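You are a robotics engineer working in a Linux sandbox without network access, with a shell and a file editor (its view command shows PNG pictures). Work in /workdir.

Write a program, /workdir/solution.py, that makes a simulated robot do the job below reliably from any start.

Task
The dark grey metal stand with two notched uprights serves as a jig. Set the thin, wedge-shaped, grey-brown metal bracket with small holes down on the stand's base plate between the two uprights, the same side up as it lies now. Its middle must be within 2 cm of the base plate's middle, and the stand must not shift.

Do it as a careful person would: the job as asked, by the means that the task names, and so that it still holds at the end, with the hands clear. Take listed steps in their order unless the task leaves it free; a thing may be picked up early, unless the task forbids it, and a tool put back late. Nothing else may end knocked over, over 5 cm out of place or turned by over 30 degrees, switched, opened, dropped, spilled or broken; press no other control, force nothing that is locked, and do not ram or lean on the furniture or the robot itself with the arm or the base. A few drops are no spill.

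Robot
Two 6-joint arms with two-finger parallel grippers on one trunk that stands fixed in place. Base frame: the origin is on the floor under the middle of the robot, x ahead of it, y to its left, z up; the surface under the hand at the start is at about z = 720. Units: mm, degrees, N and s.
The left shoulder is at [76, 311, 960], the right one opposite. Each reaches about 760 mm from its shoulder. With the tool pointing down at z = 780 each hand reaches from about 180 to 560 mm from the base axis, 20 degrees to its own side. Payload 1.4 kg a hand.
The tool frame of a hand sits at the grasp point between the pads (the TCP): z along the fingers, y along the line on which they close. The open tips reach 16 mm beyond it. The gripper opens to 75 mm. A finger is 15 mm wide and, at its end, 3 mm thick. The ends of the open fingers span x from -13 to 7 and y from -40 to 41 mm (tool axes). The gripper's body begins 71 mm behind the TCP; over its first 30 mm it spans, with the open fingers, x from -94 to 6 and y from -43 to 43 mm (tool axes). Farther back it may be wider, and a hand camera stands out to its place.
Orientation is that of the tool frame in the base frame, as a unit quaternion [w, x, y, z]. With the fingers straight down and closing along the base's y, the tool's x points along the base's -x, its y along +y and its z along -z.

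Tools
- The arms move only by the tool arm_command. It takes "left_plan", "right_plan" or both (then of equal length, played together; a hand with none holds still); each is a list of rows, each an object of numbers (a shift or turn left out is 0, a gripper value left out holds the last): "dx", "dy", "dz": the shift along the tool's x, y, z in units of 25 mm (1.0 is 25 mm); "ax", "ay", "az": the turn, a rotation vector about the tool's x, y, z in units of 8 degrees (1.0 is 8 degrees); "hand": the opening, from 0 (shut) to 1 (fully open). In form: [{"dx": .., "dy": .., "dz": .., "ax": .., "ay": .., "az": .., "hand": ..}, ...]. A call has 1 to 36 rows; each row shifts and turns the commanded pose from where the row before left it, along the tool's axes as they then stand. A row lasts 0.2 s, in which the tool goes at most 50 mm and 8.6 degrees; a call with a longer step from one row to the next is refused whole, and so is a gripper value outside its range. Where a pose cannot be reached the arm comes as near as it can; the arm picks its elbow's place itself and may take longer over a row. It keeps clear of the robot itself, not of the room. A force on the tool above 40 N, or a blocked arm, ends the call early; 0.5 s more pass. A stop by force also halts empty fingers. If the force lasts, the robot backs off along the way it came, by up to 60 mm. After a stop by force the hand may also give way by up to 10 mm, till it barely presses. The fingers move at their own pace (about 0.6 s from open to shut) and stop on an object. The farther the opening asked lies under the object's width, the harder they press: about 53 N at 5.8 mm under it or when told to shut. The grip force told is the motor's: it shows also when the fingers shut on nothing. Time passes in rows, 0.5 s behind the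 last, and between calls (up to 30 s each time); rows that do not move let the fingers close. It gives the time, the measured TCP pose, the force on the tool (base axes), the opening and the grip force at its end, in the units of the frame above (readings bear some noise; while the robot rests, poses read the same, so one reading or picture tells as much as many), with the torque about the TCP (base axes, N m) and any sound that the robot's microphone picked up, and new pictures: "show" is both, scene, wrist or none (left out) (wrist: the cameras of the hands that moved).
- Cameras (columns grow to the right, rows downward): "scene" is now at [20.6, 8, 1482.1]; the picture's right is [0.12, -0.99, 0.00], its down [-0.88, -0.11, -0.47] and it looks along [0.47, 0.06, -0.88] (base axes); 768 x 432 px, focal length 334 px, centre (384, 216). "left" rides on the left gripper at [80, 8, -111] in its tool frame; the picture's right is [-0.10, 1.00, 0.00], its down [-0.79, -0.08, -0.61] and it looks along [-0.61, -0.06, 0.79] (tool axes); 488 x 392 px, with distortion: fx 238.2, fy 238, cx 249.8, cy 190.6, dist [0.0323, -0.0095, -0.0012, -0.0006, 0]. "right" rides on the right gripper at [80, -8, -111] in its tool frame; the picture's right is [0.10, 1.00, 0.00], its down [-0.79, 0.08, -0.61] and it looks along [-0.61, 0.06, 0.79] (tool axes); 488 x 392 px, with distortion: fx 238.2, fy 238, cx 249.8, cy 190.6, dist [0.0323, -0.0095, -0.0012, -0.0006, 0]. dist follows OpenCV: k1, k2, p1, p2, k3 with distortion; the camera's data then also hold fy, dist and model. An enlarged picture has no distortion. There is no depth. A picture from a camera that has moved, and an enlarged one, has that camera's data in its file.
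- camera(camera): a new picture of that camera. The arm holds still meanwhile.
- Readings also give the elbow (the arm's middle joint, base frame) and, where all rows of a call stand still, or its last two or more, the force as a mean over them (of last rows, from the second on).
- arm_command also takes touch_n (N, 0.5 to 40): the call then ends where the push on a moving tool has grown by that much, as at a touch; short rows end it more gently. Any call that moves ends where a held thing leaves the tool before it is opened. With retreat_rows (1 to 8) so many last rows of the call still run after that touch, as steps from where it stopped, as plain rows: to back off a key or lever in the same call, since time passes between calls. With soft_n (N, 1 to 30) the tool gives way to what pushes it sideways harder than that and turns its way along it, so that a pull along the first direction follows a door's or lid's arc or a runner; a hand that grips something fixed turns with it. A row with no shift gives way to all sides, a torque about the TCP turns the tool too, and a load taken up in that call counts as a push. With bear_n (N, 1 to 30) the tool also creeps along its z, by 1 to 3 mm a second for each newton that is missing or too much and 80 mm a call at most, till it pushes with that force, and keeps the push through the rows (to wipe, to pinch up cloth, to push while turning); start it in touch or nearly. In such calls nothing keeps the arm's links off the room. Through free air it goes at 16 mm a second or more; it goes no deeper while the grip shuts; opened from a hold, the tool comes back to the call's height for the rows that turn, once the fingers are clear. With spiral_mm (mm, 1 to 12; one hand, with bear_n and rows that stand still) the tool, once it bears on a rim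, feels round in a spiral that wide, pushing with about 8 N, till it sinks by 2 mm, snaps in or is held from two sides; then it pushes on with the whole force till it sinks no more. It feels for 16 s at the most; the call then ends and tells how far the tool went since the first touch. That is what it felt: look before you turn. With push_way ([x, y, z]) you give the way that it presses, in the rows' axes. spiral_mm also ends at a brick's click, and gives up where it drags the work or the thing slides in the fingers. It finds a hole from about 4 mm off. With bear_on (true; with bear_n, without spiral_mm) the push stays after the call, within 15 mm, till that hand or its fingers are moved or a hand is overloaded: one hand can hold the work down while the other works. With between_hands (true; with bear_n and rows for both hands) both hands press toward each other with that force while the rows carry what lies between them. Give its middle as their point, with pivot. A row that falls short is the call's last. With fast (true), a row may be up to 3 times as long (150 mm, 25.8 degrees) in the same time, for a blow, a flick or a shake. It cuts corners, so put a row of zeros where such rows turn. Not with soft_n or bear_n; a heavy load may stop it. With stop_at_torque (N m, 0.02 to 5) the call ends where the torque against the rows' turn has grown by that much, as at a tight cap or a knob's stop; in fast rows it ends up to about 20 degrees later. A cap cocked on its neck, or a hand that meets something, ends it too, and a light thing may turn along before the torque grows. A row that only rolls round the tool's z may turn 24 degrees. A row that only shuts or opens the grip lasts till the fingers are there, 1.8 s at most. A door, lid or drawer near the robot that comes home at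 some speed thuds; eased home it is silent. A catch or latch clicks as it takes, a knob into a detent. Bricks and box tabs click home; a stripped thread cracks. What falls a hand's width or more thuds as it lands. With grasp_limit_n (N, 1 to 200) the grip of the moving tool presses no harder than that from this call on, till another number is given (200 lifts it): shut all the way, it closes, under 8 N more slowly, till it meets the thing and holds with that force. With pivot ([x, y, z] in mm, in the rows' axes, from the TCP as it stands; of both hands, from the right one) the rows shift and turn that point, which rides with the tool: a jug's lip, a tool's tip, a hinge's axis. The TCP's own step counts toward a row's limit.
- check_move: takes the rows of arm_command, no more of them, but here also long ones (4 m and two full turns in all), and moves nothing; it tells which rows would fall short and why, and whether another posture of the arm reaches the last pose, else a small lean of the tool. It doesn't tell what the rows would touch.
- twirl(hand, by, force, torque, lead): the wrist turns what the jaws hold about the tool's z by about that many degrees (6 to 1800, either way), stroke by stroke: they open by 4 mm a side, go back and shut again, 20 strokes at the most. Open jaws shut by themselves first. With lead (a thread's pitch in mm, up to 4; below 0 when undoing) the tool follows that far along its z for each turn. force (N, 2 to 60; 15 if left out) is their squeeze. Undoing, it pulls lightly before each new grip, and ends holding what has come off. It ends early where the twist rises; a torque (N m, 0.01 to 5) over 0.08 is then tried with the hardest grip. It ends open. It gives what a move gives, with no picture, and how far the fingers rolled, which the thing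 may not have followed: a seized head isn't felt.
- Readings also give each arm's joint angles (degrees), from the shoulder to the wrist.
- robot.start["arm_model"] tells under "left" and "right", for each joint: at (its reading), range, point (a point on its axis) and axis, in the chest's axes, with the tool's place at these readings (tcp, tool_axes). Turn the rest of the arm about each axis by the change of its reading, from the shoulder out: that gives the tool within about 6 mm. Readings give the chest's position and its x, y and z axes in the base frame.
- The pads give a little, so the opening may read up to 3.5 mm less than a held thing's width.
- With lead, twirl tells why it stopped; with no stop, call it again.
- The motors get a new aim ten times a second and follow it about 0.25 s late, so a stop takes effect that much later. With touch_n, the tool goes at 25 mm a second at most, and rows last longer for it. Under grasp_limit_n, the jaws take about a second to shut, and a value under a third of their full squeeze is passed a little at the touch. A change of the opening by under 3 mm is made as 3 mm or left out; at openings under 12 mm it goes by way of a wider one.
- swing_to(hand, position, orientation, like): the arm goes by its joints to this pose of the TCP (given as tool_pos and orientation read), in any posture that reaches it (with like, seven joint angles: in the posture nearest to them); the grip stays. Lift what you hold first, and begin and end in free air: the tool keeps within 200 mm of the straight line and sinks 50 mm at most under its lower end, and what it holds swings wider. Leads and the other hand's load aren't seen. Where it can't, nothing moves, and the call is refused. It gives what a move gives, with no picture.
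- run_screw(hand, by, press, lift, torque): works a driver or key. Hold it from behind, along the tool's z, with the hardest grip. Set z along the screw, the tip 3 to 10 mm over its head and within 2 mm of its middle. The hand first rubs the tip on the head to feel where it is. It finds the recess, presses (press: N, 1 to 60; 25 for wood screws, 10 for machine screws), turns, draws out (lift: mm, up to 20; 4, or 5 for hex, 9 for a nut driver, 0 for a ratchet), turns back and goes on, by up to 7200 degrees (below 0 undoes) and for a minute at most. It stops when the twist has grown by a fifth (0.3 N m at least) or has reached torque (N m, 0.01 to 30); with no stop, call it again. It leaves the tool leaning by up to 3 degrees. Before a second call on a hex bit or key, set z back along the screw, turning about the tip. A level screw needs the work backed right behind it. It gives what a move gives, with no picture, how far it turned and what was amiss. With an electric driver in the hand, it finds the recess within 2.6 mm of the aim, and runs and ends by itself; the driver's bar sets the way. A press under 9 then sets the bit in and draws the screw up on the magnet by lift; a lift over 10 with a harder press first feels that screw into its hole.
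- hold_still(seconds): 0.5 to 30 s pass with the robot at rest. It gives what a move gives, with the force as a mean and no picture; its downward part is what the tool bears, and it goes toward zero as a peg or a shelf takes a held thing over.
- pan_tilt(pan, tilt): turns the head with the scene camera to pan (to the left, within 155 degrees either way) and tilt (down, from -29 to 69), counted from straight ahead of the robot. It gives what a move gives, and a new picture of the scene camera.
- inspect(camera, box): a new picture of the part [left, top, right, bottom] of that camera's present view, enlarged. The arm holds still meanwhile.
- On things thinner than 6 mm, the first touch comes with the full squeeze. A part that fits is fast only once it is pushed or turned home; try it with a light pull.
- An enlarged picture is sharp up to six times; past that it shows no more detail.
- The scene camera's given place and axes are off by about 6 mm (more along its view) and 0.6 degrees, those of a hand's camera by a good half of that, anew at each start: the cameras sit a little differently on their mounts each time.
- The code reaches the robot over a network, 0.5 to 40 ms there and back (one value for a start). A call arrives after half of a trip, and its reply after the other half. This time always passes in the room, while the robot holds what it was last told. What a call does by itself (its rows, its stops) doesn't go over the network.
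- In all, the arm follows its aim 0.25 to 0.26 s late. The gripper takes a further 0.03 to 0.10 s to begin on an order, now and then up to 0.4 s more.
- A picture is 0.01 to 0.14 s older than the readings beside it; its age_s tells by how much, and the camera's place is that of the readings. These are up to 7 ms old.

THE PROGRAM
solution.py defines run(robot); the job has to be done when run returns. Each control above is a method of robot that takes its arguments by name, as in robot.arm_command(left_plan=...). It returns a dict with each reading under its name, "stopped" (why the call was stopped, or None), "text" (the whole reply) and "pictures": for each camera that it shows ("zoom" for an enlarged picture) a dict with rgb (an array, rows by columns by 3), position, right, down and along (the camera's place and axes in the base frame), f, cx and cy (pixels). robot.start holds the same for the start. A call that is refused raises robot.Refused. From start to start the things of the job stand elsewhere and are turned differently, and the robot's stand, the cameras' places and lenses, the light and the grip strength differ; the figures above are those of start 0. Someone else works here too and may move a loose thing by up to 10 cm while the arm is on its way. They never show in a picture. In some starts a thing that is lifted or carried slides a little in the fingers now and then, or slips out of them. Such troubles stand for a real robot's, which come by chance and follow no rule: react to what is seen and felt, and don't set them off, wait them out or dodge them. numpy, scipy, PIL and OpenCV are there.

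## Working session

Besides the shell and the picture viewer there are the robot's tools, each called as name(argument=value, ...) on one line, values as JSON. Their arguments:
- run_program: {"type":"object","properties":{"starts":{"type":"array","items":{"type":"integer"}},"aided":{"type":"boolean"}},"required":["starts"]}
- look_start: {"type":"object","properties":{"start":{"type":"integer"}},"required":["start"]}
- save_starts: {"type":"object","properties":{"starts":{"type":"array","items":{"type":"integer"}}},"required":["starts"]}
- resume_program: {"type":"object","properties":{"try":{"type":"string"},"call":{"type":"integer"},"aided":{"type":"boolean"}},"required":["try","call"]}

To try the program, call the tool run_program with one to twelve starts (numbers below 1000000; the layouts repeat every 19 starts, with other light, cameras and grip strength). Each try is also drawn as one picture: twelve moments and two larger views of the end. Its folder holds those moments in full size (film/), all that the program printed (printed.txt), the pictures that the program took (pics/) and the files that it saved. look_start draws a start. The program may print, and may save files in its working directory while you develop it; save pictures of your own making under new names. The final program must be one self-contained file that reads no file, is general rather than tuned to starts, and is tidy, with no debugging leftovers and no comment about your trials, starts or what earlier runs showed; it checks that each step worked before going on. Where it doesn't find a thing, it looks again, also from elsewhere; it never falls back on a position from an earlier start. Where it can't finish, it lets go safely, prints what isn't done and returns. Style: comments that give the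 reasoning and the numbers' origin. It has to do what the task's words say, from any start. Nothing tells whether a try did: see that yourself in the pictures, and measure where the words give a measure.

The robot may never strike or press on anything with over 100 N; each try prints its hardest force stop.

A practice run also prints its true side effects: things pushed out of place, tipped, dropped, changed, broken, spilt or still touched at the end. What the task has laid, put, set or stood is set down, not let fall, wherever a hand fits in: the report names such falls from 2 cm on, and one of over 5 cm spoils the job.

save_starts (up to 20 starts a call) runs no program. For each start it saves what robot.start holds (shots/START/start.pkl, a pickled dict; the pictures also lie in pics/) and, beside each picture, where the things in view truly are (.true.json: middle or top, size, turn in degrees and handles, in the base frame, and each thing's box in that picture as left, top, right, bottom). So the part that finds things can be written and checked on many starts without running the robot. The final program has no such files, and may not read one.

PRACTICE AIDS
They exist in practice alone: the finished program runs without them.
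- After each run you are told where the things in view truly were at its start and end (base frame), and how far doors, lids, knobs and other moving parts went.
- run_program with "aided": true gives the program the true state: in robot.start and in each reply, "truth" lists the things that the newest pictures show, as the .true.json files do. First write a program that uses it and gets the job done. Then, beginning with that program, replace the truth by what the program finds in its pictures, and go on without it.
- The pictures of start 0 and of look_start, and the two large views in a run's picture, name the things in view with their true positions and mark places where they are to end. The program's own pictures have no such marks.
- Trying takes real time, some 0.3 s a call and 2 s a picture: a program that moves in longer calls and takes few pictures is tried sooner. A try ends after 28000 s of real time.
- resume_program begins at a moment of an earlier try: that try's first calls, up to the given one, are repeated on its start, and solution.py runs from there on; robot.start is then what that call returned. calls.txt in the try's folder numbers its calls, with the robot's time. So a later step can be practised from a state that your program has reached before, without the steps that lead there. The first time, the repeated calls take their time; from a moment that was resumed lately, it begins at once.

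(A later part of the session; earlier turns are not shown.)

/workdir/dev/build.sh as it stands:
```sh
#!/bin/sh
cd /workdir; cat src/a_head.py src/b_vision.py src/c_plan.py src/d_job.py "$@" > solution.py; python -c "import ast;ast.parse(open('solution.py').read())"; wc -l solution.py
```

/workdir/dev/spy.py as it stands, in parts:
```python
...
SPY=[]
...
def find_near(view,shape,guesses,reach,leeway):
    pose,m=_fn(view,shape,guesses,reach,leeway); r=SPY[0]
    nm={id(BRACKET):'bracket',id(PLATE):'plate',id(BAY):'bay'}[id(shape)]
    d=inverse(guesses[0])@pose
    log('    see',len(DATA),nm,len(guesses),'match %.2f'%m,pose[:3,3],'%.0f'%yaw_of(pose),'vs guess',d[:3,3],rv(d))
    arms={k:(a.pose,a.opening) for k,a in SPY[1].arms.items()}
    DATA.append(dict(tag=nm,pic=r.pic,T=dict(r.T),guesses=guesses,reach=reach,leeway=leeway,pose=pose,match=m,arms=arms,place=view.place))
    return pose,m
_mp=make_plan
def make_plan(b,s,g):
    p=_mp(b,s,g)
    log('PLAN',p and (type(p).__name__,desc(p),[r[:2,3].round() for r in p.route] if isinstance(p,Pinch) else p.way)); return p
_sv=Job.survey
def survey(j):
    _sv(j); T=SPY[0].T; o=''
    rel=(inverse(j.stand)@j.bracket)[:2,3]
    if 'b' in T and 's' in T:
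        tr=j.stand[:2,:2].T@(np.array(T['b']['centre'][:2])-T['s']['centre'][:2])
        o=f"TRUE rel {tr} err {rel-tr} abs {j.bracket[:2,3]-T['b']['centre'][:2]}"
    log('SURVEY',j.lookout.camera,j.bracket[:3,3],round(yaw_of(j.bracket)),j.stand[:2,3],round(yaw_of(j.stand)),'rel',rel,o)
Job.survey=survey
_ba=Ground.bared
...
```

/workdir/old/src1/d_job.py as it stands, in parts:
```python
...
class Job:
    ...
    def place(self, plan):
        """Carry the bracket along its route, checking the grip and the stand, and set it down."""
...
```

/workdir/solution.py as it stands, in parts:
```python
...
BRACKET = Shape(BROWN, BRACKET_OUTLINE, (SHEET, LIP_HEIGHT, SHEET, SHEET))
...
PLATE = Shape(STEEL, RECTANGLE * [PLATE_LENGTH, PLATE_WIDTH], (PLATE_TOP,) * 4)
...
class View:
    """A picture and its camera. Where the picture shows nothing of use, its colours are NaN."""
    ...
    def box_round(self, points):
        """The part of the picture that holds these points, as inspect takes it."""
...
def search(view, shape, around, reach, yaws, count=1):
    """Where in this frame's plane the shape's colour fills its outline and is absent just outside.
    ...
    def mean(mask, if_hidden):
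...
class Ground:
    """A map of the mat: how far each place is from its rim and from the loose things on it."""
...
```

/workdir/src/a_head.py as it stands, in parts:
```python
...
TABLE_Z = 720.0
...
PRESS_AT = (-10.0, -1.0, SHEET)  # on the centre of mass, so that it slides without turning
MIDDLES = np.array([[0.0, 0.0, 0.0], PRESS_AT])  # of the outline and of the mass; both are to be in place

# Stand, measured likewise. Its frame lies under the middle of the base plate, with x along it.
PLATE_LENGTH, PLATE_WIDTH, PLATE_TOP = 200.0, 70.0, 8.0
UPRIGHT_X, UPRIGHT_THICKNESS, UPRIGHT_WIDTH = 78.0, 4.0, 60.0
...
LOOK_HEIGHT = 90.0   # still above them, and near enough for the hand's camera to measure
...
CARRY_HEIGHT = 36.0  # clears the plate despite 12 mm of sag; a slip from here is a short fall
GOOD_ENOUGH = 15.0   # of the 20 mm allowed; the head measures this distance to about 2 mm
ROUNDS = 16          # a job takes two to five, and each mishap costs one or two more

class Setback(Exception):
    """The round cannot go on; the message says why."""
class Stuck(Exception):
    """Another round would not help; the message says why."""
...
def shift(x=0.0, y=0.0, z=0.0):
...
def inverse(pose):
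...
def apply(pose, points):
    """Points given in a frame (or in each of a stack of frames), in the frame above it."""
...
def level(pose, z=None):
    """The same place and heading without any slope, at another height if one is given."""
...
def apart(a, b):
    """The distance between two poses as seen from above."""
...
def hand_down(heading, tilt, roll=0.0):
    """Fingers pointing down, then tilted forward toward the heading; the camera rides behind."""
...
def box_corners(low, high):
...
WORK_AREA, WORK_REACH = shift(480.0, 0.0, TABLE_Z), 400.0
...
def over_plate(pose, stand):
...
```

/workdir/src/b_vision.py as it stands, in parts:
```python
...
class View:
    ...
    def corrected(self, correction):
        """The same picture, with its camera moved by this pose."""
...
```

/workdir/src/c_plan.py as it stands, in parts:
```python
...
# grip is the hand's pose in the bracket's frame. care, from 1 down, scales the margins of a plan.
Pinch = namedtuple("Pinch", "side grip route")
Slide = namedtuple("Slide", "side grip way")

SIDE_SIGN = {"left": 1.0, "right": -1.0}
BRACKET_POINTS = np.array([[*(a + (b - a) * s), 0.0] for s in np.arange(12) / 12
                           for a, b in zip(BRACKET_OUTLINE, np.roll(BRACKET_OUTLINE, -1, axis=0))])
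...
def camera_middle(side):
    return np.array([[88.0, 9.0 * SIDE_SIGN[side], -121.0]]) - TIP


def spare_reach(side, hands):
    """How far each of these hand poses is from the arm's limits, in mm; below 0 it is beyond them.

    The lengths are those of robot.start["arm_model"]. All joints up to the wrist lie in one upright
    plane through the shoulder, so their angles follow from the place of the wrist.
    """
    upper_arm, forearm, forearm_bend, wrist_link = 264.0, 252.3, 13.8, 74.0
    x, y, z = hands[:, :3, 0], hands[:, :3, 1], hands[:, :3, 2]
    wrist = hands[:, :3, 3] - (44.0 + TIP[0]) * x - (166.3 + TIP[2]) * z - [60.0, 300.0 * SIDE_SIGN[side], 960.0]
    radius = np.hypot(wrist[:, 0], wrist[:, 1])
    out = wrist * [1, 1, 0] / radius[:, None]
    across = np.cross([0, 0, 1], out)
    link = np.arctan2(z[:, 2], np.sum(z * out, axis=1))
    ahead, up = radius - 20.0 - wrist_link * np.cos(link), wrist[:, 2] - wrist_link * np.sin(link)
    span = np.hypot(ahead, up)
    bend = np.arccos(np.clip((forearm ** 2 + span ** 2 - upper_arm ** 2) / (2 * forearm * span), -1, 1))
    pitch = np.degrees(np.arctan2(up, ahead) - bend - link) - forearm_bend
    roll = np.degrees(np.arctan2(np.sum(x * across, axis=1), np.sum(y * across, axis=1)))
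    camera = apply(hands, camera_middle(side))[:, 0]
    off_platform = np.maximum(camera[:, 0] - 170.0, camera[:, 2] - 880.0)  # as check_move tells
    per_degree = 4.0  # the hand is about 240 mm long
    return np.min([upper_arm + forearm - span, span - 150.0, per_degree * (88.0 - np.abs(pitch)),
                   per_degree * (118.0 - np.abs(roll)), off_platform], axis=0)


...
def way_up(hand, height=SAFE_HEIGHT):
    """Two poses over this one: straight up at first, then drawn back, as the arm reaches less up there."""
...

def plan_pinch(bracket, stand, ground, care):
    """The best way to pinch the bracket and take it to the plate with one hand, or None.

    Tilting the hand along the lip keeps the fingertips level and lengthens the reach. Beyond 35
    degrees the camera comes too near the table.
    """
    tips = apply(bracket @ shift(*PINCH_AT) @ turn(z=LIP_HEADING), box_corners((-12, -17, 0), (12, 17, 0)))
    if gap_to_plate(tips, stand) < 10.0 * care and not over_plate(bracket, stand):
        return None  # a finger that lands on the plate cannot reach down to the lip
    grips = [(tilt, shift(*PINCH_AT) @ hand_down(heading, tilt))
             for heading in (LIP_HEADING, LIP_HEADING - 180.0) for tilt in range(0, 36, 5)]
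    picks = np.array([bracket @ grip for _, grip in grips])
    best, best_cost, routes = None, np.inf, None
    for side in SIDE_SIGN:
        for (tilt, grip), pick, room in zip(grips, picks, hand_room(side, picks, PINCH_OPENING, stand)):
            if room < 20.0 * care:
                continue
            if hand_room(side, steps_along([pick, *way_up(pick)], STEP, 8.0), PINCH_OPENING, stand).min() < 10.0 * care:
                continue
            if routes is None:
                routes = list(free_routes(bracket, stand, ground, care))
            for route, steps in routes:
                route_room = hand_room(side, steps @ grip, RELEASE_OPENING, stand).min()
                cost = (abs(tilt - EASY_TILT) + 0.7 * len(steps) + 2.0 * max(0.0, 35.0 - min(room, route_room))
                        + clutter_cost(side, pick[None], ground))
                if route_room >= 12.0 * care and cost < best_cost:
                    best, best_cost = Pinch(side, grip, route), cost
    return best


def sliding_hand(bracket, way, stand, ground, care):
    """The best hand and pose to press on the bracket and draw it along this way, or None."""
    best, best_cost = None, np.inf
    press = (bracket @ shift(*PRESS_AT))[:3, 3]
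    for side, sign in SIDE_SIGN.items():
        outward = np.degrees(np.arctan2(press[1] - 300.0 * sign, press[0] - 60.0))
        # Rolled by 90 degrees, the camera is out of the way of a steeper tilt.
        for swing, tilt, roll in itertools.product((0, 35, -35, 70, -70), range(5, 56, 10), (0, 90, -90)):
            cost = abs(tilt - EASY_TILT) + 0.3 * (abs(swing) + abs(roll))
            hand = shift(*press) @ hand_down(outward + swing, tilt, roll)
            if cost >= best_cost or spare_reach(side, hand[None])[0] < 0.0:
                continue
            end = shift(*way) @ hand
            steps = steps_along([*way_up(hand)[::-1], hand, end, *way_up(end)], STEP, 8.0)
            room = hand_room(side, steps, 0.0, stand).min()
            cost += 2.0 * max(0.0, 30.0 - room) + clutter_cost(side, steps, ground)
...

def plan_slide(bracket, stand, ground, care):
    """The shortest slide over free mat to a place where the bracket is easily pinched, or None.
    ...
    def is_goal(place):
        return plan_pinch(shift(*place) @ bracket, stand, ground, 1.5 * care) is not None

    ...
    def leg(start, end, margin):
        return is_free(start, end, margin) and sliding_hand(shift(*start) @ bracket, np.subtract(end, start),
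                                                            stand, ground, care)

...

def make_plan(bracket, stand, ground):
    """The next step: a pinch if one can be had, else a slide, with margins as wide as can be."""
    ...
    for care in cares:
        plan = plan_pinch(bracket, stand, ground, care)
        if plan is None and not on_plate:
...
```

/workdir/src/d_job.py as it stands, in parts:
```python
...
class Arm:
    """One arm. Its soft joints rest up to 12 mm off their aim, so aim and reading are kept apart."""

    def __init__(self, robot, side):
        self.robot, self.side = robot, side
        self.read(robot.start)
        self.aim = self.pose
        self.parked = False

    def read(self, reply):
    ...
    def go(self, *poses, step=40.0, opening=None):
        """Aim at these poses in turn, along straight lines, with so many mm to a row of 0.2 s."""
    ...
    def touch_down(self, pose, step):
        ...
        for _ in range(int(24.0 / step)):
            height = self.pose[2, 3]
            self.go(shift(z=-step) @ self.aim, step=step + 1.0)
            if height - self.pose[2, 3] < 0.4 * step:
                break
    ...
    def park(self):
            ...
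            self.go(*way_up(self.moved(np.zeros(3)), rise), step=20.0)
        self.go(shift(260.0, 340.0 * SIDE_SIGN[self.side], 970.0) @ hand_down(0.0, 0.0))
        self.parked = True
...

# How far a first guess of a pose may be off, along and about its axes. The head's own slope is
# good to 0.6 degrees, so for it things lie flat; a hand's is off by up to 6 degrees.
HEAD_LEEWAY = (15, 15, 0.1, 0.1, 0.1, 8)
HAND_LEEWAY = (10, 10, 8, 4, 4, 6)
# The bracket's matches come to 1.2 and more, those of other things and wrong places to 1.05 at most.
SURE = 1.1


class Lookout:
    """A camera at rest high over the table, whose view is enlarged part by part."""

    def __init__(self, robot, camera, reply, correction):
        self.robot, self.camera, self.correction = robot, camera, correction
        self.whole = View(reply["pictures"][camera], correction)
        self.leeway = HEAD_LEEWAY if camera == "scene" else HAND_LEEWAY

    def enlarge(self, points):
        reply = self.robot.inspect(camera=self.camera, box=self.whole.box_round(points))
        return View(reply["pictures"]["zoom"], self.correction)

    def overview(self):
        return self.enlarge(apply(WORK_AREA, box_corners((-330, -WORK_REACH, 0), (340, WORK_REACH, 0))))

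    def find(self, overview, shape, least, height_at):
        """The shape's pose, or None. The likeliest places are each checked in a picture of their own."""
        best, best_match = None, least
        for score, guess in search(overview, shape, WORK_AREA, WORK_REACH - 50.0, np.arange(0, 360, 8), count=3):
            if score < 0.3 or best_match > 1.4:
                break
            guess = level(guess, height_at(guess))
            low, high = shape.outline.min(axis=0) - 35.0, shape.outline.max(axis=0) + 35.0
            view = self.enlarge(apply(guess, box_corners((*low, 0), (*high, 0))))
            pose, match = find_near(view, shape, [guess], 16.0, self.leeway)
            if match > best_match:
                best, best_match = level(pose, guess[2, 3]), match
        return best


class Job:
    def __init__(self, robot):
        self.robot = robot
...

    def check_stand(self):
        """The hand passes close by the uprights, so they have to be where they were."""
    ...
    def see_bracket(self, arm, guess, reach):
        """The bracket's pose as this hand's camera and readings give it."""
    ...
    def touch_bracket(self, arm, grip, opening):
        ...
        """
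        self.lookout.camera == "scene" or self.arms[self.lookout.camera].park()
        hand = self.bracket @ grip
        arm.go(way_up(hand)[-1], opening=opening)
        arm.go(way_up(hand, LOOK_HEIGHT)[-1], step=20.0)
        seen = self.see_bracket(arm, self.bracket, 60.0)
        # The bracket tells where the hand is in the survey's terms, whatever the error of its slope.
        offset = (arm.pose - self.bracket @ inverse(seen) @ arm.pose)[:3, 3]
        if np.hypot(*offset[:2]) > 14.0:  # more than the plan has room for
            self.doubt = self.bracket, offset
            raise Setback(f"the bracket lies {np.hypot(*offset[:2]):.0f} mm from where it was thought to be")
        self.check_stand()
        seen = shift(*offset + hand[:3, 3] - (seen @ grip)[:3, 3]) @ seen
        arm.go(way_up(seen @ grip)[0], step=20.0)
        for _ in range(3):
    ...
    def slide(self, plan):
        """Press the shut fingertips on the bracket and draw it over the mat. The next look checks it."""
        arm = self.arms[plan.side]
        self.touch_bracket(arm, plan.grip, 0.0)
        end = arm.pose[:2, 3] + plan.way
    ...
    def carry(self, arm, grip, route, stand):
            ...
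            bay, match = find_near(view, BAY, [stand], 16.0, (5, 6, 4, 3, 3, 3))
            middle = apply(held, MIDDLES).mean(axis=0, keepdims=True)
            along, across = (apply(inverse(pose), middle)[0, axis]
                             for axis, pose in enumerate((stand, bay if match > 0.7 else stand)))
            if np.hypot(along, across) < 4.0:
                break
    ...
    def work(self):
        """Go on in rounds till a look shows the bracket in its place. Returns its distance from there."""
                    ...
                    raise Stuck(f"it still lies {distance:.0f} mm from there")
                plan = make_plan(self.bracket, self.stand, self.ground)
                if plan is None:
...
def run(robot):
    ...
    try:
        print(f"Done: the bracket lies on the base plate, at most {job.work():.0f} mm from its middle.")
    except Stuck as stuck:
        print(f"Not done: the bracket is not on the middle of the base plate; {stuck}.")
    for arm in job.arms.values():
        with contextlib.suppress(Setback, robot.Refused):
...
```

```bash
cd /workdir; python - <<'E'
import re
def sub(s,a,b,n=1):
    assert s.count(a)>=1,(a,)
    return s.replace(a,b)
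s=open('src/a_head.py').read()
s=sub(s,'PLATE_LENGTH, PLATE_WIDTH, PLATE_TOP = 200.0, 70.0, 8.0','PLATE_LENGTH, PLATE_WIDTH, PLATE_TOP = 199.0, 68.5, 8.0')
s=sub(s,'''MIDDLES = np.array([[0.0, 0.0, 0.0], PRESS_AT])  # of the outline and of the mass; both are to be in place
''','''MIDDLE = (-3.0, 0.0, 0.0)        # between that and the outline's middle, so that either ends in place
''')
s=sub(s,'''GOOD_ENOUGH = 15.0   # of the 20 mm allowed; the head measures this distance to about 2 mm
''','''GOOD_ENOUGH = 11.0   # the 20 mm allowed, less 7 to the centre of mass and 2 for the error of measuring
''')
open('src/a_head.py','w').write(s)

s=open('src/c_plan.py').read()
s=sub(s,'"side grip route"','"arm grip route"'); s=sub(s,'"side grip way"','"arm grip way"')
s=sub(s,'SIDE_SIGN = {"left": 1.0, "right": -1.0}\n','')
s=sub(s,'SIDE_SIGN[side]','arm.sign')
s=sub(s,'    for side in SIDE_SIGN:','    for arm in arms:')
s=sub(s,'    for side, sign in SIDE_SIGN.items():','    for arm in arms:')
s=sub(s,'300.0 * sign,','300.0 * arm.sign,')
s=re.sub(r'\(side\b','(arm',s)
s=sub(s,'''    x, y, z = hands[:, :3, 0], hands[:, :3, 1], hands[:, :3, 2]
''','''    hands = shift(*arm.offset()) @ hands
    x, y, z = hands[:, :3, 0], hands[:, :3, 1], hands[:, :3, 2]
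''')
s=sub(s,'def plan_pinch(bracket','def plan_pinch(arms, bracket'); s=sub(s,'plan_pinch(shift','plan_pinch(arms, shift'); s=sub(s,'= plan_pinch(bracket','= plan_pinch(arms, bracket')
s=sub(s,'sliding_hand(bracket','sliding_hand(arms, bracket'); s=sub(s,'''sliding_hand(shift(*start) @ bracket, np.subtract(end, start),
                                                            stand, ground, care)''','''sliding_hand(arms, shift(*start) @ bracket, np.subtract(end, start),
                                                            stand, ground, care)''')
s=sub(s,'plan_slide(bracket','plan_slide(arms, bracket'); s=sub(s,'make_plan(bracket','make_plan(arms, bracket')
open('src/c_plan.py','w').write(s)

s=open('src/d_job.py').read()
s=sub(s,'''    def __init__(self, robot, side):
        self.robot, self.side = robot, side
        self.read(robot.start)
        self.aim = self.pose
        self.parked = False
''','''    def __init__(self, robot, side, sign):
        self.robot, self.side, self.sign = robot, side, sign
        self.read(robot.start)
        self.aim = self.pose
        self.parked = False
        self.offsets = []

    def offset(self):
        """The way from a place in the survey to where this arm's readings put it. It varies with the posture."""
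        return np.mean(self.offsets[-2:] or [np.zeros(3)], axis=0)
''')
s=sub(s,'SIDE_SIGN[self.side]','self.sign')
s=sub(s,'''            height = self.pose[2, 3]
            self.go(shift(z=-step) @ self.aim, step=step + 1.0)
''','''            height, astray = self.pose[2, 3], (pose - self.pose)[:2, 3]
            self.go(shift(*np.clip(0.7 * astray, -step, step), -step) @ self.aim, step=2.0 * step)
''')
a=s.index('# How far a first guess'); b=s.index('    def check_stand')
s=s[:a]+'''# How far a first guess of a pose may be off, along and about its axes.
HEAD_LEEWAY = (15, 15, 10, 0.6, 0.6, 8)
HAND_LEEWAY = (10, 10, 8, 4, 4, 6)
FLAT_LEEWAY = (15, 15, 0.1, 0.1, 0.1, 8)
# The right thing in the right place matches by 1.2 and more, anything else by 1.05 at the most.
SURE = 1.1


class Lookout:
    """A camera at rest high over the table, whose view is enlarged part by part."""

    def __init__(self, robot, camera, reply):
        self.robot, self.camera = robot, camera
        self.whole = View(reply["pictures"][camera])
        self.correction = np.eye(4)

    def enlarge(self, points):
        reply = self.robot.inspect(camera=self.camera, box=self.whole.corrected(self.correction).box_round(points))
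        return View(reply["pictures"]["zoom"]).corrected(self.correction)

    def overview(self):
        return self.enlarge(apply(WORK_AREA, box_corners((-330, -WORK_REACH, 0), (340, WORK_REACH, 0))))

    def find(self, overview, shape, leeway, height_at):
        """The shape's pose, or None. The likeliest places are checked in turn, each in a picture of its own."""
        low, high = shape.outline.min(axis=0) - 35.0, shape.outline.max(axis=0) + 35.0
        for score, guess in search(overview, shape, WORK_AREA, WORK_REACH - 50.0, np.arange(0, 360, 8), count=3):
            if score > 0.3:
                guess = level(guess, height_at(guess))
                view = self.enlarge(apply(guess, box_corners((*low, 0), (*high, 0))))
                pose, match = find_near(view, shape, [guess], 16.0, leeway)
                if match > SURE:
                    return pose
        return None

    def survey(self):
        """The stand, the bracket and the map of the mat round them, or None if either is not in view."""
        overview = self.overview()
        stand = self.find(overview, PLATE, HEAD_LEEWAY if self.camera == "scene" else HAND_LEEWAY, lambda _: TABLE_Z)
        if stand is None:
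            return None
        # The plate lies flat on the table, which puts the camera's height and slope right.
        levelling = level(stand, TABLE_Z) @ inverse(stand)
        self.correction = shift(*(self.whole.place - self.whole.corrected(levelling).place)[:2]) @ levelling
        stand, overview = self.correction @ stand, overview.corrected(self.correction)
        bracket = self.find(overview, BRACKET, FLAT_LEEWAY, lambda pose: TABLE_Z + PLATE_TOP * over_plate(pose, stand))
        return None if bracket is None else (stand, level(bracket), Ground(overview, stand, bracket))


class Job:
    def __init__(self, robot):
        self.robot = robot
        self.arms = Arm(robot, "left", 1.0), Arm(robot, "right", -1.0)
        self.lookout = self.stand = self.bracket = self.ground = None
        self.doubt = None  # an arm that found the bracket far from its place in the survey, and its offset

    def park(self):
        for arm in self.arms:
            arm.park()

    def lookouts(self):
        """The head, turned this way and that; then each hand, which sees behind what hides things from the head."""
        for pan, tilt in ((0, 60), (-20, 50), (20, 50)):
            yield Lookout(self.robot, "scene", self.robot.pan_tilt(pan=pan, tilt=tilt))
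        for arm in self.arms:
            self.park()
            arm.go(shift(370.0, 130.0 * arm.sign, 960.0) @ hand_down(-30.0 * arm.sign, -5.0))
            yield Lookout(self.robot, arm.side, self.robot.camera(camera=arm.side))

    def take_stock(self):
        """With the arms drawn back, look how things lie. Returns how far the bracket is from its place."""
        self.park()
        for self.lookout in self.lookouts():
            found = self.lookout.survey()
            if found:
                break
        else:
            raise Stuck("no camera shows both the stand and the bracket")
        self.park()
        before, (self.stand, self.bracket, self.ground) = self.bracket, found
        if self.doubt and apart(self.bracket, before) < 4.0:  # it was not moved, so the offset is real
            arm, offset = self.doubt
            arm.offsets.append(offset)
        self.doubt = None
        return apart(self.bracket @ shift(*MIDDLE), self.stand)

'''+s[b:]
s=sub(s,'''        self.lookout.camera == "scene" or self.arms[self.lookout.camera].park()
        hand = self.bracket @ grip
        arm.go(way_up(hand)[-1], opening=opening)
        arm.go(way_up(hand, LOOK_HEIGHT)[-1], step=20.0)
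        seen = self.see_bracket(arm, self.bracket, 60.0)
''','''        expected = shift(*arm.offset()) @ self.bracket
        arm.go(way_up(expected @ grip)[-1], opening=opening)
        arm.go(way_up(expected @ grip, LOOK_HEIGHT)[-1], step=20.0)
        seen = self.see_bracket(arm, expected, 60.0)
''')
s=sub(s,'''        if np.hypot(*offset[:2]) > 14.0:  # more than the plan has room for
            self.doubt = self.bracket, offset
            raise Setback(f"the bracket lies {np.hypot(*offset[:2]):.0f} mm from where it was thought to be")
        self.check_stand()
        seen = shift(*offset + hand[:3, 3] - (seen @ grip)[:3, 3]) @ seen
''','''        surprise = math.dist(offset[:2], arm.offset()[:2])
        if surprise > 14.0:  # more than the plan has room for
            self.doubt = arm, offset
            raise Setback(f"the bracket lies {surprise:.0f} mm from where it was thought to be")
        arm.offsets.append(offset)
        self.check_stand()
        seen = shift(*offset + ((self.bracket - seen) @ grip)[:3, 3]) @ seen
''')
s=sub(s,'''        arm = self.arms[plan.side]
''','''        arm = plan.arm
''')
s=sub(s,'''            middle = apply(held, MIDDLES).mean(axis=0, keepdims=True)
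            along, across = (apply(inverse(pose), middle)[0, axis]
                             for axis, pose in enumerate((stand, bay if match > 0.7 else stand)))
''','''            along = (inverse(stand) @ held @ shift(*MIDDLE))[0, 3]
            across = (inverse(bay if match > SURE else stand) @ held @ shift(*MIDDLE))[1, 3]
''')
s=sub(s,'make_plan(self.bracket','make_plan(self.arms, self.bracket')
s=sub(s,'on the base plate, at most {job.work():.0f} mm from its middle','on the base plate, {job.work():.0f} mm from its middle')
s=sub(s,'for arm in job.arms.values():','for arm in job.arms:')
open('src/d_job.py','w').write(s)

s=open('dev/spy.py').read()
s=sub(s,'p.side,','p.arm.side,')
s=sub(s,'arms={k:(a.pose,a.opening) for k,a in SPY[1].arms.items()}','arms={a.side:(a.pose,a.opening) for a in SPY[1].arms}')
s=sub(s,'def make_plan(b,s,g):\n    p=_mp(b,s,g)','def make_plan(a,b,s,g):\n    p=_mp(a,b,s,g)')
s=sub(s,'_sv=Job.survey\ndef survey(j):\n    _sv(j);','_sv=Job.take_stock\ndef survey(j):\n    d=_sv(j);')
s=sub(s,"'rel',rel,o)\nJob.survey=survey","'rel',rel,o); return d\nJob.take_stock=survey")
open('dev/spy.py','w').write(s)
E
dev/build.sh dev/spy.py; grep -n "side" src/c_plan.py; python -m pyflakes solution.py 2>&1 | head
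```

```text
990 solution.py
65:    """For each hand pose, points on the underside of the gripper's body and of the camera."""
94:    It is carried lower than the uprights, so it comes in from one side. 90 mm beside the plate's
100:        def at(along, aside):
101:            return stand @ shift(along, aside, CARRY_HEIGHT) @ turn(z=end)
104:        for aside in (90.0, -90.0):
105:            corner = [] if y / aside > 1 else [shift(*at(x, aside)[:3, 3]) @ turn(z=yaw_of(start))]
106:            yield [start, *corner, at(0, aside), at(0, 0)]
195:    # With its middle 35 mm inside the rim, a bracket that has strayed still lies safely on the table.
python3.13: No module named pyflakes
```

run_program(starts=[43,44,45,46,47,48,49,50,51,52,53,54], aided=true)

```text
start 43: the program ran to its end; ended at 46 s after 49 calls; force stops 0; side effects: none; picture: runs/011_start43/film.png
truly, at the start (base frame, mm): bent shield plate middle [513.0, 88.0, 722.0], turned -135.0 degrees; soldering iron rest middle [477.0, -125.0, 753.0], turned -45.0 degrees; solder sucker plunger middle [518.0, -295.0, 730.0], slid to -0.0 (shut 0.0, open 36.0); blue solder sucker middle [595.0, -218.0, 730.0], turned -135.0 degrees; red meter probe middle [457.0, -378.0, 727.0], turned -135.0 degrees; black meter probe middle [485.0, -406.0, 727.0], turned -135.0 degrees; block battery middle [679.0, -240.0, 744.0], turned -125.0 degrees; small flux brush middle [690.0, -97.0, 724.0], turned -133.0 degrees
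truly, at the end (base frame, mm): bent shield plate middle [478.0, -122.0, 730.0], turned -135.0 degrees; soldering iron rest middle [477.0, -125.0, 753.0], turned -45.0 degrees; red meter probe middle [457.0, -378.0, 727.0], turned -135.0 degrees; black meter probe middle [485.0, -406.0, 727.0], turned -135.0 degrees; solder sucker plunger middle [518.0, -295.0, 730.0], slid to -0.0 (shut 0.0, open 36.0); red test lead middle [509.0, -472.0, 725.0]; solder sucker release button middle [554.0, -259.0, 743.0], slid to -0.0 (shut 0.0, open 3.0); black test lead middle [545.0, -489.0, 724.0]; blue solder sucker middle [595.0, -218.0, 730.0], turned -135.0 degrees
truly, parts that move: solder sucker plunger slides from 0 (shut) to 36 (open) mm: -0 at the start, -0 to -0 on the way, -0 at the end; solder sucker release button slides from 0 (shut) to 3 (open) mm: -0 at the start, -0 to -0 on the way, -0 at the end; multimeter dial turns from 0 (shut) to 180 (open) degrees: 0 at the start, 0 to 0 on the way, 0 at the end
Looking again: the bracket lies 17 mm from where it was thought to be.
Done: the bracket lies on the base plate, 6 mm from its middle.

start 44: the program ran to its end; ended at 35 s after 37 calls; force stops 0; side effects: none; picture: runs/011_start44/film.png
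truly, at the start (base frame, mm): bent shield plate middle [523.0, 100.0, 722.0], turned -135.0 degrees; soldering iron rest middle [473.0, -196.0, 753.0], turned -45.0 degrees; solder sucker plunger middle [518.0, -295.0, 730.0], slid to -0.0 (shut 0.0, open 36.0); blue solder sucker middle [595.0, -218.0, 730.0], turned -135.0 degrees; red meter probe middle [457.0, -378.0, 727.0], turned -135.0 degrees; black meter probe middle [485.0, -406.0, 727.0], turned -135.0 degrees; block battery middle [679.0, -240.0, 744.0], turned -125.0 degrees; small flux brush middle [690.0, -97.0, 724.0], turned -133.0 degrees; red test lead middle [509.0, -472.0, 725.0]; multimeter dial middle [678.0, -367.0, 757.0], turned to 0.0 degrees (shut 0.0, open 180.0); flux tin lid middle [728.0, -134.0, 739.0], turned -135.0 degrees; tin of flux paste middle [728.0, -134.0, 730.0], turned -135.0 degrees; black test lead middle [545.0, -489.0, 724.0]; teal multimeter middle [686.0, -375.0, 741.0], turned -135.0 degrees
truly, at the end (base frame, mm): bent shield plate middle [481.0, -195.0, 730.0], turned -135.0 degrees; soldering iron rest middle [473.0, -196.0, 753.0], turned -45.0 degrees; red meter probe middle [457.0, -378.0, 727.0], turned -135.0 degrees; black meter probe middle [485.0, -406.0, 727.0], turned -135.0 degrees; solder sucker plunger middle [518.0, -295.0, 730.0], slid to -0.0 (shut 0.0, open 36.0); red test lead middle [509.0, -472.0, 725.0]; solder sucker release button middle [554.0, -259.0, 743.0], slid to -0.0 (shut 0.0, open 3.0); black test lead middle [545.0, -489.0, 724.0]; blue solder sucker middle [595.0, -218.0, 730.0], turned -135.0 degrees
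truly, parts that move: solder sucker plunger slides from 0 (shut) to 36 (open) mm: -0 at the start, -0 to -0 on the way, -0 at the end; multimeter dial turns from 0 (shut) to 180 (open) degrees: 0 at the start, 0 to 0 on the way, 0 at the end; solder sucker release button slides from 0 (shut) to 3 (open) mm: -0 at the start, -0 to -0 on the way, -0 at the end
Done: the bracket lies on the base plate, 11 mm from its middle.

start 45: the program ran to its end; ended at 35 s after 37 calls; force stops 0; side effects: none; picture: runs/011_start45/film.png
truly, at the start (base frame, mm): bent shield plate middle [536.0, -48.0, 722.0], turned -135.0 degrees; soldering iron rest middle [281.0, -127.0, 753.0], turned -45.0 degrees; solder sucker plunger middle [447.0, -295.0, 730.0], slid to -0.0 (shut 0.0, open 36.0); red meter probe middle [387.0, -378.0, 727.0], turned -135.0 degrees; blue solder sucker middle [524.0, -218.0, 730.0], turned -135.0 degrees; black meter probe middle [415.0, -406.0, 727.0], turned -135.0 degrees; block battery middle [608.0, -240.0, 744.0], turned -125.0 degrees; red test lead middle [438.0, -472.0, 725.0]
truly, at the end (base frame, mm): bent shield plate middle [281.0, -120.0, 730.0], turned -137.0 degrees; soldering iron rest middle [281.0, -127.0, 753.0], turned -45.0 degrees; red meter probe middle [387.0, -378.0, 727.0], turned -135.0 degrees; black meter probe middle [415.0, -406.0, 727.0], turned -135.0 degrees; solder sucker plunger middle [447.0, -295.0, 730.0], slid to -0.0 (shut 0.0, open 36.0); red test lead middle [438.0, -472.0, 725.0]; black test lead middle [474.0, -489.0, 724.0]; blue solder sucker middle [524.0, -218.0, 730.0], turned -135.0 degrees; multimeter dial middle [607.0, -367.0, 757.0], turned to 0.0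 degrees (shut 0.0, open 180.0); block battery middle [608.0, -240.0, 744.0], turned -125.0 degrees; teal multimeter middle [615.0, -375.0, 741.0], turned -135.0 degrees
truly, parts that move: solder sucker plunger slides from 0 (shut) to 36 (open) mm: -0 at the start, -0 to -0 on the way, -0 at the end; multimeter dial turns from 0 (shut) to 180 (open) degrees: 0 at the start, 0 to 0 on the way, 0 at the end; solder sucker release button slides from 0 (shut) to 3 (open) mm: -0 at the start, -0 to -0 on the way, -0 at the end
Done: the bracket lies on the base plate, 10 mm from its middle.

start 46: the program ran to its end; ended at 34 s after 37 calls; force stops 0; side effects: none; picture: runs/011_start46/film.png
truly, at the start (base frame, mm): bent shield plate middle [518.0, -48.0, 722.0], turned -135.0 degrees; soldering iron rest middle [373.0, -23.0, 753.0], turned -45.0 degrees; solder sucker plunger middle [482.0, -260.0, 730.0], slid to -0.0 (shut 0.0, open 36.0); solder sucker release button middle [518.0, -224.0, 743.0], slid to -0.0 (shut 0.0, open 3.0); red meter probe middle [422.0, -342.0, 727.0], turned -135.0 degrees; blue solder sucker middle [560.0, -183.0, 730.0], turned -135.0 degrees; black meter probe middle [450.0, -370.0, 727.0], turned -135.0 degrees; red test lead middle [473.0, -437.0, 725.0]; block battery middle [643.0, -205.0, 744.0], turned -125.0 degrees; multimeter dial middle [643.0, -332.0, 757.0], turned to 0.0 degrees (shut 0.0, open 180.0); black test lead middle [509.0, -454.0, 724.0]; teal multimeter middle [651.0, -339.0, 741.0], turned -135.0 degrees; small flux brush middle [655.0, -61.0, 724.0], turned -133.0 degrees; flux tin lid middle [693.0, -99.0, 739.0], turned -135.0 degrees; tin of flux paste middle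 [693.0, -99.0, 730.0], turned -135.0 degrees; reel of solder wire middle [741.0, -229.0, 737.0], turned -135.0 degrees
truly, at the end (base frame, mm): bent shield plate middle [376.0, -22.0, 730.0], turned -135.0 degrees; soldering iron rest middle [373.0, -23.0, 753.0], turned -45.0 degrees; red meter probe middle [422.0, -342.0, 727.0], turned -135.0 degrees; black meter probe middle [450.0, -370.0, 727.0], turned -135.0 degrees; solder sucker plunger middle [482.0, -260.0, 730.0], slid to -0.0 (shut 0.0, open 36.0); red test lead middle [473.0, -437.0, 725.0]; solder sucker release button middle [518.0, -224.0, 743.0], slid to -0.0 (shut 0.0, open 3.0); black test lead middle [509.0, -454.0, 724.0]; blue solder sucker middle [560.0, -183.0, 730.0], turned -135.0 degrees; multimeter dial middle [643.0, -332.0, 757.0], turned to 0.0 degrees (shut 0.0, open 180.0)
truly, parts that move: solder sucker plunger slides from 0 (shut) to 36 (open) mm: -0 at the start, -0 to -0 on the way, -0 at the end; solder sucker release button slides from 0 (shut) to 3 (open) mm: -0 at the start, -0 to -0 on the way, -0 at the end; multimeter dial turns from 0 (shut) to 180 (open) degrees: 0 at the start, 0 to 0 on the way, 0 at the end
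Done: the bracket lies on the base plate, 5 mm from its middle.

start 47: the program ran to its end; ended at 63 s after 65 calls; force stops 0; side effects: none; picture: runs/011_start47/film.png
truly, at the start (base frame, mm): bent shield plate middle [571.0, 49.0, 722.0], turned -135.0 degrees; soldering iron rest middle [373.0, -226.0, 753.0], turned -45.0 degrees; solder sucker plunger middle [482.0, -331.0, 730.0], slid to -0.0 (shut 0.0, open 36.0); blue solder sucker middle [560.0, -253.0, 730.0], turned -135.0 degrees; red meter probe middle [422.0, -413.0, 727.0], turned -135.0 degrees; black meter probe middle [450.0, -441.0, 727.0], turned -135.0 degrees; block battery middle [643.0, -276.0, 744.0], turned -125.0 degrees; small flux brush middle [655.0, -132.0, 724.0], turned -133.0 degrees; red test lead middle [473.0, -507.0, 725.0]; flux tin lid middle [693.0, -170.0, 739.0], turned -135.0 degrees; multimeter dial middle [643.0, -402.0, 757.0], turned to 0.0 degrees (shut 0.0, open 180.0); tin of flux paste middle [693.0, -170.0, 730.0], turned -135.0 degrees; teal multimeter middle [651.0, -410.0, 741.0], turned -135.0 degrees; black test lead middle [509.0, -525.0, 724.0]
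truly, at the end (base frame, mm): bent shield plate middle [375.0, -221.0, 730.0], turned -133.0 degrees; soldering iron rest middle [373.0, -226.0, 753.0], turned -45.0 degrees; red meter probe middle [422.0, -413.0, 727.0], turned -135.0 degrees; black meter probe middle [450.0, -441.0, 727.0], turned -135.0 degrees; solder sucker plunger middle [482.0, -331.0, 730.0], slid to -0.0 (shut 0.0, open 36.0); red test lead middle [473.0, -507.0, 725.0]; blue solder sucker middle [560.0, -253.0, 730.0], turned -135.0 degrees; black test lead middle [509.0, -525.0, 724.0]; multimeter dial middle [643.0, -402.0, 757.0], turned to 0.0 degrees (shut 0.0, open 180.0)
truly, parts that move: solder sucker plunger slides from 0 (shut) to 36 (open) mm: -0 at the start, -0 to -0 on the way, -0 at the end; multimeter dial turns from 0 (shut) to 180 (open) degrees: 0 at the start, 0 to 0 on the way, 0 at the end; solder sucker release button slides from 0 (shut) to 3 (open) mm: -0 at the start, -0 to -0 on the way, -0 at the end; red strip switch turns from -12 (shut) to 12 (open) degrees: -12 at the start, -12 to -12 on the way, -12 at the end
Looking again: the bracket lies 18 mm from where it was thought to be.
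Done: the bracket lies on the base plate, 8 mm from its middle.

start 48: the program ran to its end; ended at 33 s after 37 calls; force stops 0; side effects: none; picture: runs/011_start48/film.png
truly, at the start (base frame, mm): bent shield plate middle [602.0, -110.0, 722.0], turned -135.0 degrees; soldering iron rest middle [495.0, -85.0, 753.0], turned -45.0 degrees; solder sucker plunger middle [553.0, -331.0, 730.0], slid to -0.0 (shut 0.0, open 36.0); red meter probe middle [493.0, -413.0, 727.0], turned -135.0 degrees; solder sucker release button middle [589.0, -295.0, 743.0], slid to -0.0 (shut 0.0, open 3.0)
truly, at the end (base frame, mm): bent shield plate middle [497.0, -80.0, 730.0], turned -133.0 degrees; soldering iron rest middle [495.0, -85.0, 753.0], turned -45.0 degrees; red meter probe middle [493.0, -413.0, 727.0], turned -135.0 degrees; black meter probe middle [521.0, -441.0, 727.0], turned -135.0 degrees; solder sucker plunger middle [553.0, -331.0, 730.0], slid to -0.0 (shut 0.0, open 36.0); solder sucker release button middle [589.0, -295.0, 743.0], slid to -0.0 (shut 0.0, open 3.0); red test lead middle [544.0, -507.0, 725.0]; blue solder sucker middle [630.0, -253.0, 730.0], turned -135.0 degrees; black test lead middle [580.0, -525.0, 724.0]
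truly, parts that move: solder sucker plunger slides from 0 (shut) to 36 (open) mm: -0 at the start, -0 to -0 on the way, -0 at the end; solder sucker release button slides from 0 (shut) to 3 (open) mm: -0 at the start, -0 to -0 on the way, -0 at the end; multimeter dial turns from 0 (shut) to 180 (open) degrees: 0 at the start, 0 to 0 on the way, 0 at the end
Done: the bracket lies on the base plate, 8 mm from its middle.

start 49: the program ran to its end; ended at 89 s after 91 calls; force stops 0; side effects: none; picture: runs/011_start49/film.png
truly, at the start (base frame, mm): bent shield plate middle [589.0, 105.0, 722.0], turned -135.0 degrees; soldering iron rest middle [503.0, -258.0, 753.0], turned -45.0 degrees; solder sucker plunger middle [518.0, -366.0, 730.0], slid to -0.0 (shut 0.0, open 36.0); blue solder sucker middle [595.0, -289.0, 730.0], turned -135.0 degrees; red meter probe middle [457.0, -448.0, 727.0], turned -135.0 degrees
truly, at the end (base frame, mm): bent shield plate middle [505.0, -258.0, 730.0], turned -134.0 degrees; soldering iron rest middle [503.0, -258.0, 753.0], turned -45.0 degrees; red meter probe middle [457.0, -448.0, 727.0], turned -135.0 degrees; solder sucker plunger middle [518.0, -366.0, 730.0], slid to -0.0 (shut 0.0, open 36.0); black meter probe middle [485.0, -476.0, 727.0], turned -135.0 degrees; solder sucker release button middle [554.0, -330.0, 743.0], slid to -0.0 (shut 0.0, open 3.0); red test lead middle [509.0, -543.0, 725.0]; blue solder sucker middle [595.0, -289.0, 730.0], turned -135.0 degrees; black test lead middle [545.0, -560.0, 724.0]
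truly, parts that move: solder sucker plunger slides from 0 (shut) to 36 (open) mm: -0 at the start, -0 to -0 on the way, -0 at the end; solder sucker release button slides from 0 (shut) to 3 (open) mm: -0 at the start, -0 to -0 on the way, -0 at the end; red strip switch turns from -12 (shut) to 12 (open) degrees: -12 at the start, -12 to -12 on the way, -12 at the end; multimeter dial turns from 0 (shut) to 180 (open) degrees: 0 at the start, 0 to 0 on the way, 0 at the end
Looking again: the bracket lies 28 mm from where it was thought to be.
Looking again: the bracket lies 39 mm from where it was thought to be.
Done: the bracket lies on the base plate, 5 mm from its middle.

start 50: the program ran to its end; ended at 59 s after 62 calls; force stops 0; side effects: none; picture: runs/011_start50/film.png
truly, at the start (base frame, mm): bent shield plate middle [600.0, 97.0, 722.0], turned -135.0 degrees; soldering iron rest middle [387.0, -124.0, 753.0], turned -45.0 degrees; solder sucker plunger middle [518.0, -295.0, 730.0], slid to -0.0 (shut 0.0, open 36.0); blue solder sucker middle [595.0, -218.0, 730.0], turned -135.0 degrees; red meter probe middle [457.0, -378.0, 727.0], turned -135.0 degrees; black meter probe middle [485.0, -406.0, 727.0], turned -135.0 degrees; block battery middle [679.0, -240.0, 744.0], turned -125.0 degrees; small flux brush middle [690.0, -97.0, 724.0], turned -133.0 degrees; flux tin lid middle [728.0, -134.0, 739.0], turned -135.0 degrees; red test lead middle [509.0, -472.0, 725.0]; tin of flux paste middle [728.0, -134.0, 730.0], turned -135.0 degrees; teal multimeter middle [686.0, -375.0, 741.0], turned -135.0 degrees; black test lead middle [545.0, -489.0, 724.0]
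truly, at the end (base frame, mm): bent shield plate middle [391.0, -120.0, 730.0], turned -132.0 degrees; soldering iron rest middle [387.0, -124.0, 753.0], turned -45.0 degrees; red meter probe middle [457.0, -378.0, 727.0], turned -135.0 degrees; black meter probe middle [485.0, -406.0, 727.0], turned -135.0 degrees; solder sucker plunger middle [518.0, -295.0, 730.0], slid to -0.0 (shut 0.0, open 36.0); red test lead middle [509.0, -472.0, 725.0]; black test lead middle [545.0, -489.0, 724.0]; blue solder sucker middle [595.0, -218.0, 730.0], turned -135.0 degrees
truly, parts that move: solder sucker plunger slides from 0 (shut) to 36 (open) mm: -0 at the start, -0 to -0 on the way, -0 at the end; solder sucker release button slides from 0 (shut) to 3 (open) mm: -0 at the start, -0 to -0 on the way, -0 at the end; red strip switch turns from -12 (shut) to 12 (open) degrees: -12 at the start, -12 to -12 on the way, -12 at the end; multimeter dial turns from 0 (shut) to 180 (open) degrees: 0 at the start, 0 to 0 on the way, 0 at the end
Done: the bracket lies on the base plate, 9 mm from its middle.

start 51: the program ran to its end; ended at 34 s after 37 calls; force stops 0; side effects: none; picture: runs/011_start51/film.png
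truly, at the start (base frame, mm): bent shield plate middle [465.0, -30.0, 722.0], turned -135.0 degrees; soldering iron rest middle [381.0, -170.0, 753.0], turned -45.0 degrees; solder sucker plunger middle [482.0, -331.0, 730.0], slid to -0.0 (shut 0.0, open 36.0); red meter probe middle [422.0, -413.0, 727.0], turned -135.0 degrees; blue solder sucker middle [560.0, -253.0, 730.0], turned -135.0 degrees; black meter probe middle [450.0, -441.0, 727.0], turned -135.0 degrees; block battery middle [643.0, -276.0, 744.0], turned -125.0 degrees; red test lead middle [473.0, -507.0, 725.0]; small flux brush middle [655.0, -132.0, 724.0], turned -133.0 degrees; flux tin lid middle [693.0, -170.0, 739.0], turned -135.0 degrees
truly, at the end (base frame, mm): bent shield plate middle [381.0, -166.0, 730.0], turned -134.0 degrees; soldering iron rest middle [381.0, -170.0, 753.0], turned -45.0 degrees; red meter probe middle [422.0, -413.0, 727.0], turned -135.0 degrees; black meter probe middle [450.0, -441.0, 727.0], turned -135.0 degrees; solder sucker plunger middle [482.0, -331.0, 730.0], slid to -0.0 (shut 0.0, open 36.0); red test lead middle [473.0, -507.0, 725.0]; blue solder sucker middle [560.0, -253.0, 730.0], turned -135.0 degrees; black test lead middle [509.0, -525.0, 724.0]; multimeter dial middle [643.0, -402.0, 757.0], turned to 0.0 degrees (shut 0.0, open 180.0)
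truly, parts that move: solder sucker plunger slides from 0 (shut) to 36 (open) mm: -0 at the start, -0 to -0 on the way, -0 at the end; multimeter dial turns from 0 (shut) to 180 (open) degrees: 0 at the start, 0 to 0 on the way, 0 at the end; solder sucker release button slides from 0 (shut) to 3 (open) mm: -0 at the start, -0 to -0 on the way, -0 at the end
Done: the bracket lies on the base plate, 7 mm from its middle.

start 52: the program ran to its end; ended at 35 s after 37 calls; force stops 0; side effects: none; picture: runs/011_start52/film.png
truly, at the start (base frame, mm): bent shield plate middle [503.0, 66.0, 722.0], turned -135.0 degrees; soldering iron rest middle [464.0, -119.0, 753.0], turned -45.0 degrees; red meter probe middle [493.0, -342.0, 727.0], turned -135.0 degrees; black meter probe middle [521.0, -370.0, 727.0], turned -135.0 degrees; blue solder sucker middle [630.0, -183.0, 730.0], turned -135.0 degrees
truly, at the end (base frame, mm): bent shield plate middle [467.0, -115.0, 730.0], turned -134.0 degrees; soldering iron rest middle [464.0, -119.0, 753.0], turned -45.0 degrees; red meter probe middle [493.0, -342.0, 727.0], turned -135.0 degrees; black meter probe middle [521.0, -370.0, 727.0], turned -135.0 degrees; solder sucker plunger middle [553.0, -260.0, 730.0], slid to -0.0 (shut 0.0, open 36.0); red test lead middle [544.0, -437.0, 725.0]; black test lead middle [580.0, -454.0, 724.0]
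truly, parts that move: solder sucker plunger slides from 0 (shut) to 36 (open) mm: -0 at the start, -0 to -0 on the way, -0 at the end; solder sucker release button slides from 0 (shut) to 3 (open) mm: -0 at the start, -0 to -0 on the way, -0 at the end; multimeter dial turns from 0 (shut) to 180 (open) degrees: 0 at the start, 0 to 0 on the way, 0 at the end
Done: the bracket lies on the base plate, 7 mm from its middle.

start 53: the program ran to its end; ended at 110 s after 93 calls; force stops 0; side effects: none; picture: runs/011_start53/film.png
truly, at the start (base frame, mm): bent shield plate middle [628.0, 93.0, 722.0], turned -135.0 degrees; soldering iron rest middle [501.0, -98.0, 753.0], turned -45.0 degrees; solder sucker plunger middle [553.0, -331.0, 730.0], slid to -0.0 (shut 0.0, open 36.0); blue solder sucker middle [630.0, -253.0, 730.0], turned -135.0 degrees; red meter probe middle [493.0, -413.0, 727.0], turned -135.0 degrees; black meter probe middle [521.0, -441.0, 727.0], turned -135.0 degrees; small flux brush middle [726.0, -132.0, 724.0], turned -133.0 degrees; block battery middle [714.0, -276.0, 744.0], turned -125.0 degrees; flux tin lid middle [764.0, -170.0, 739.0], turned -135.0 degrees; tin of flux paste middle [764.0, -170.0, 730.0], turned -135.0 degrees
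truly, at the end (base frame, mm): bent shield plate middle [498.0, -99.0, 730.0], turned -134.0 degrees; soldering iron rest middle [501.0, -98.0, 753.0], turned -45.0 degrees; red meter probe middle [493.0, -413.0, 727.0], turned -135.0 degrees; black meter probe middle [521.0, -441.0, 727.0], turned -135.0 degrees; solder sucker plunger middle [553.0, -331.0, 730.0], slid to -0.0 (shut 0.0, open 36.0); red test lead middle [544.0, -507.0, 725.0]; blue solder sucker middle [630.0, -253.0, 730.0], turned -135.0 degrees; black test lead middle [580.0, -525.0, 724.0]
truly, parts that move: solder sucker plunger slides from 0 (shut) to 36 (open) mm: -0 at the start, -0 to -0 on the way, -0 at the end; solder sucker release button slides from 0 (shut) to 3 (open) mm: -0 at the start, -0 to -0 on the way, -0 at the end; red strip switch turns from -12 (shut) to 12 (open) degrees: -12 at the start, -12 to -12 on the way, -12 at the end; multimeter dial turns from 0 (shut) to 180 (open) degrees: 0 at the start, 0 to 0 on the way, 0 at the end
Looking again: the bracket lies 14 mm from where it was thought to be.
Done: the bracket lies on the base plate, 1 mm from its middle.

start 54: the program ran to its end; ended at 37 s after 37 calls; force stops 0; side effects: none; picture: runs/011_start54/film.png
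truly, at the start (base frame, mm): bent shield plate middle [604.0, -10.0, 722.0], turned -135.0 degrees; soldering iron rest middle [522.0, -180.0, 753.0], turned -45.0 degrees; solder sucker plunger middle [482.0, -331.0, 730.0], slid to -0.0 (shut 0.0, open 36.0); blue solder sucker middle [560.0, -253.0, 730.0], turned -135.0 degrees; red meter probe middle [422.0, -413.0, 727.0], turned -135.0 degrees; black meter probe middle [450.0, -441.0, 727.0], turned -135.0 degrees
truly, at the end (base frame, mm): bent shield plate middle [526.0, -180.0, 730.0], turned -136.0 degrees; soldering iron rest middle [522.0, -180.0, 753.0], turned -45.0 degrees; red meter probe middle [422.0, -413.0, 727.0], turned -135.0 degrees; black meter probe middle [450.0, -441.0, 727.0], turned -135.0 degrees; solder sucker plunger middle [482.0, -331.0, 730.0], slid to -0.0 (shut 0.0, open 36.0); solder sucker release button middle [518.0, -295.0, 743.0], slid to -0.0 (shut 0.0, open 3.0); red test lead middle [473.0, -507.0, 725.0]; blue solder sucker middle [560.0, -253.0, 730.0], turned -135.0 degrees; black test lead middle [509.0, -524.0, 724.0]; multimeter dial middle [643.0, -402.0, 757.0], turned to 0.0 degrees (shut 0.0, open 180.0)
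truly, parts that move: solder sucker plunger slides from 0 (shut) to 36 (open) mm: -0 at the start, -0 to -0 on the way, -0 at the end; multimeter dial turns from 0 (shut) to 180 (open) degrees: 0 at the start, 0 to 0 on the way, 0 at the end; solder sucker release button slides from 0 (shut) to 3 (open) mm: -0 at the start, -0 to -0 on the way, -0 at the end; red strip switch turns from -12 (shut) to 12 (open) degrees: -12 at the start, -12 to -12 on the way, -12 at the end
Done: the bracket lies on the base plate, 7 mm from its middle.
```

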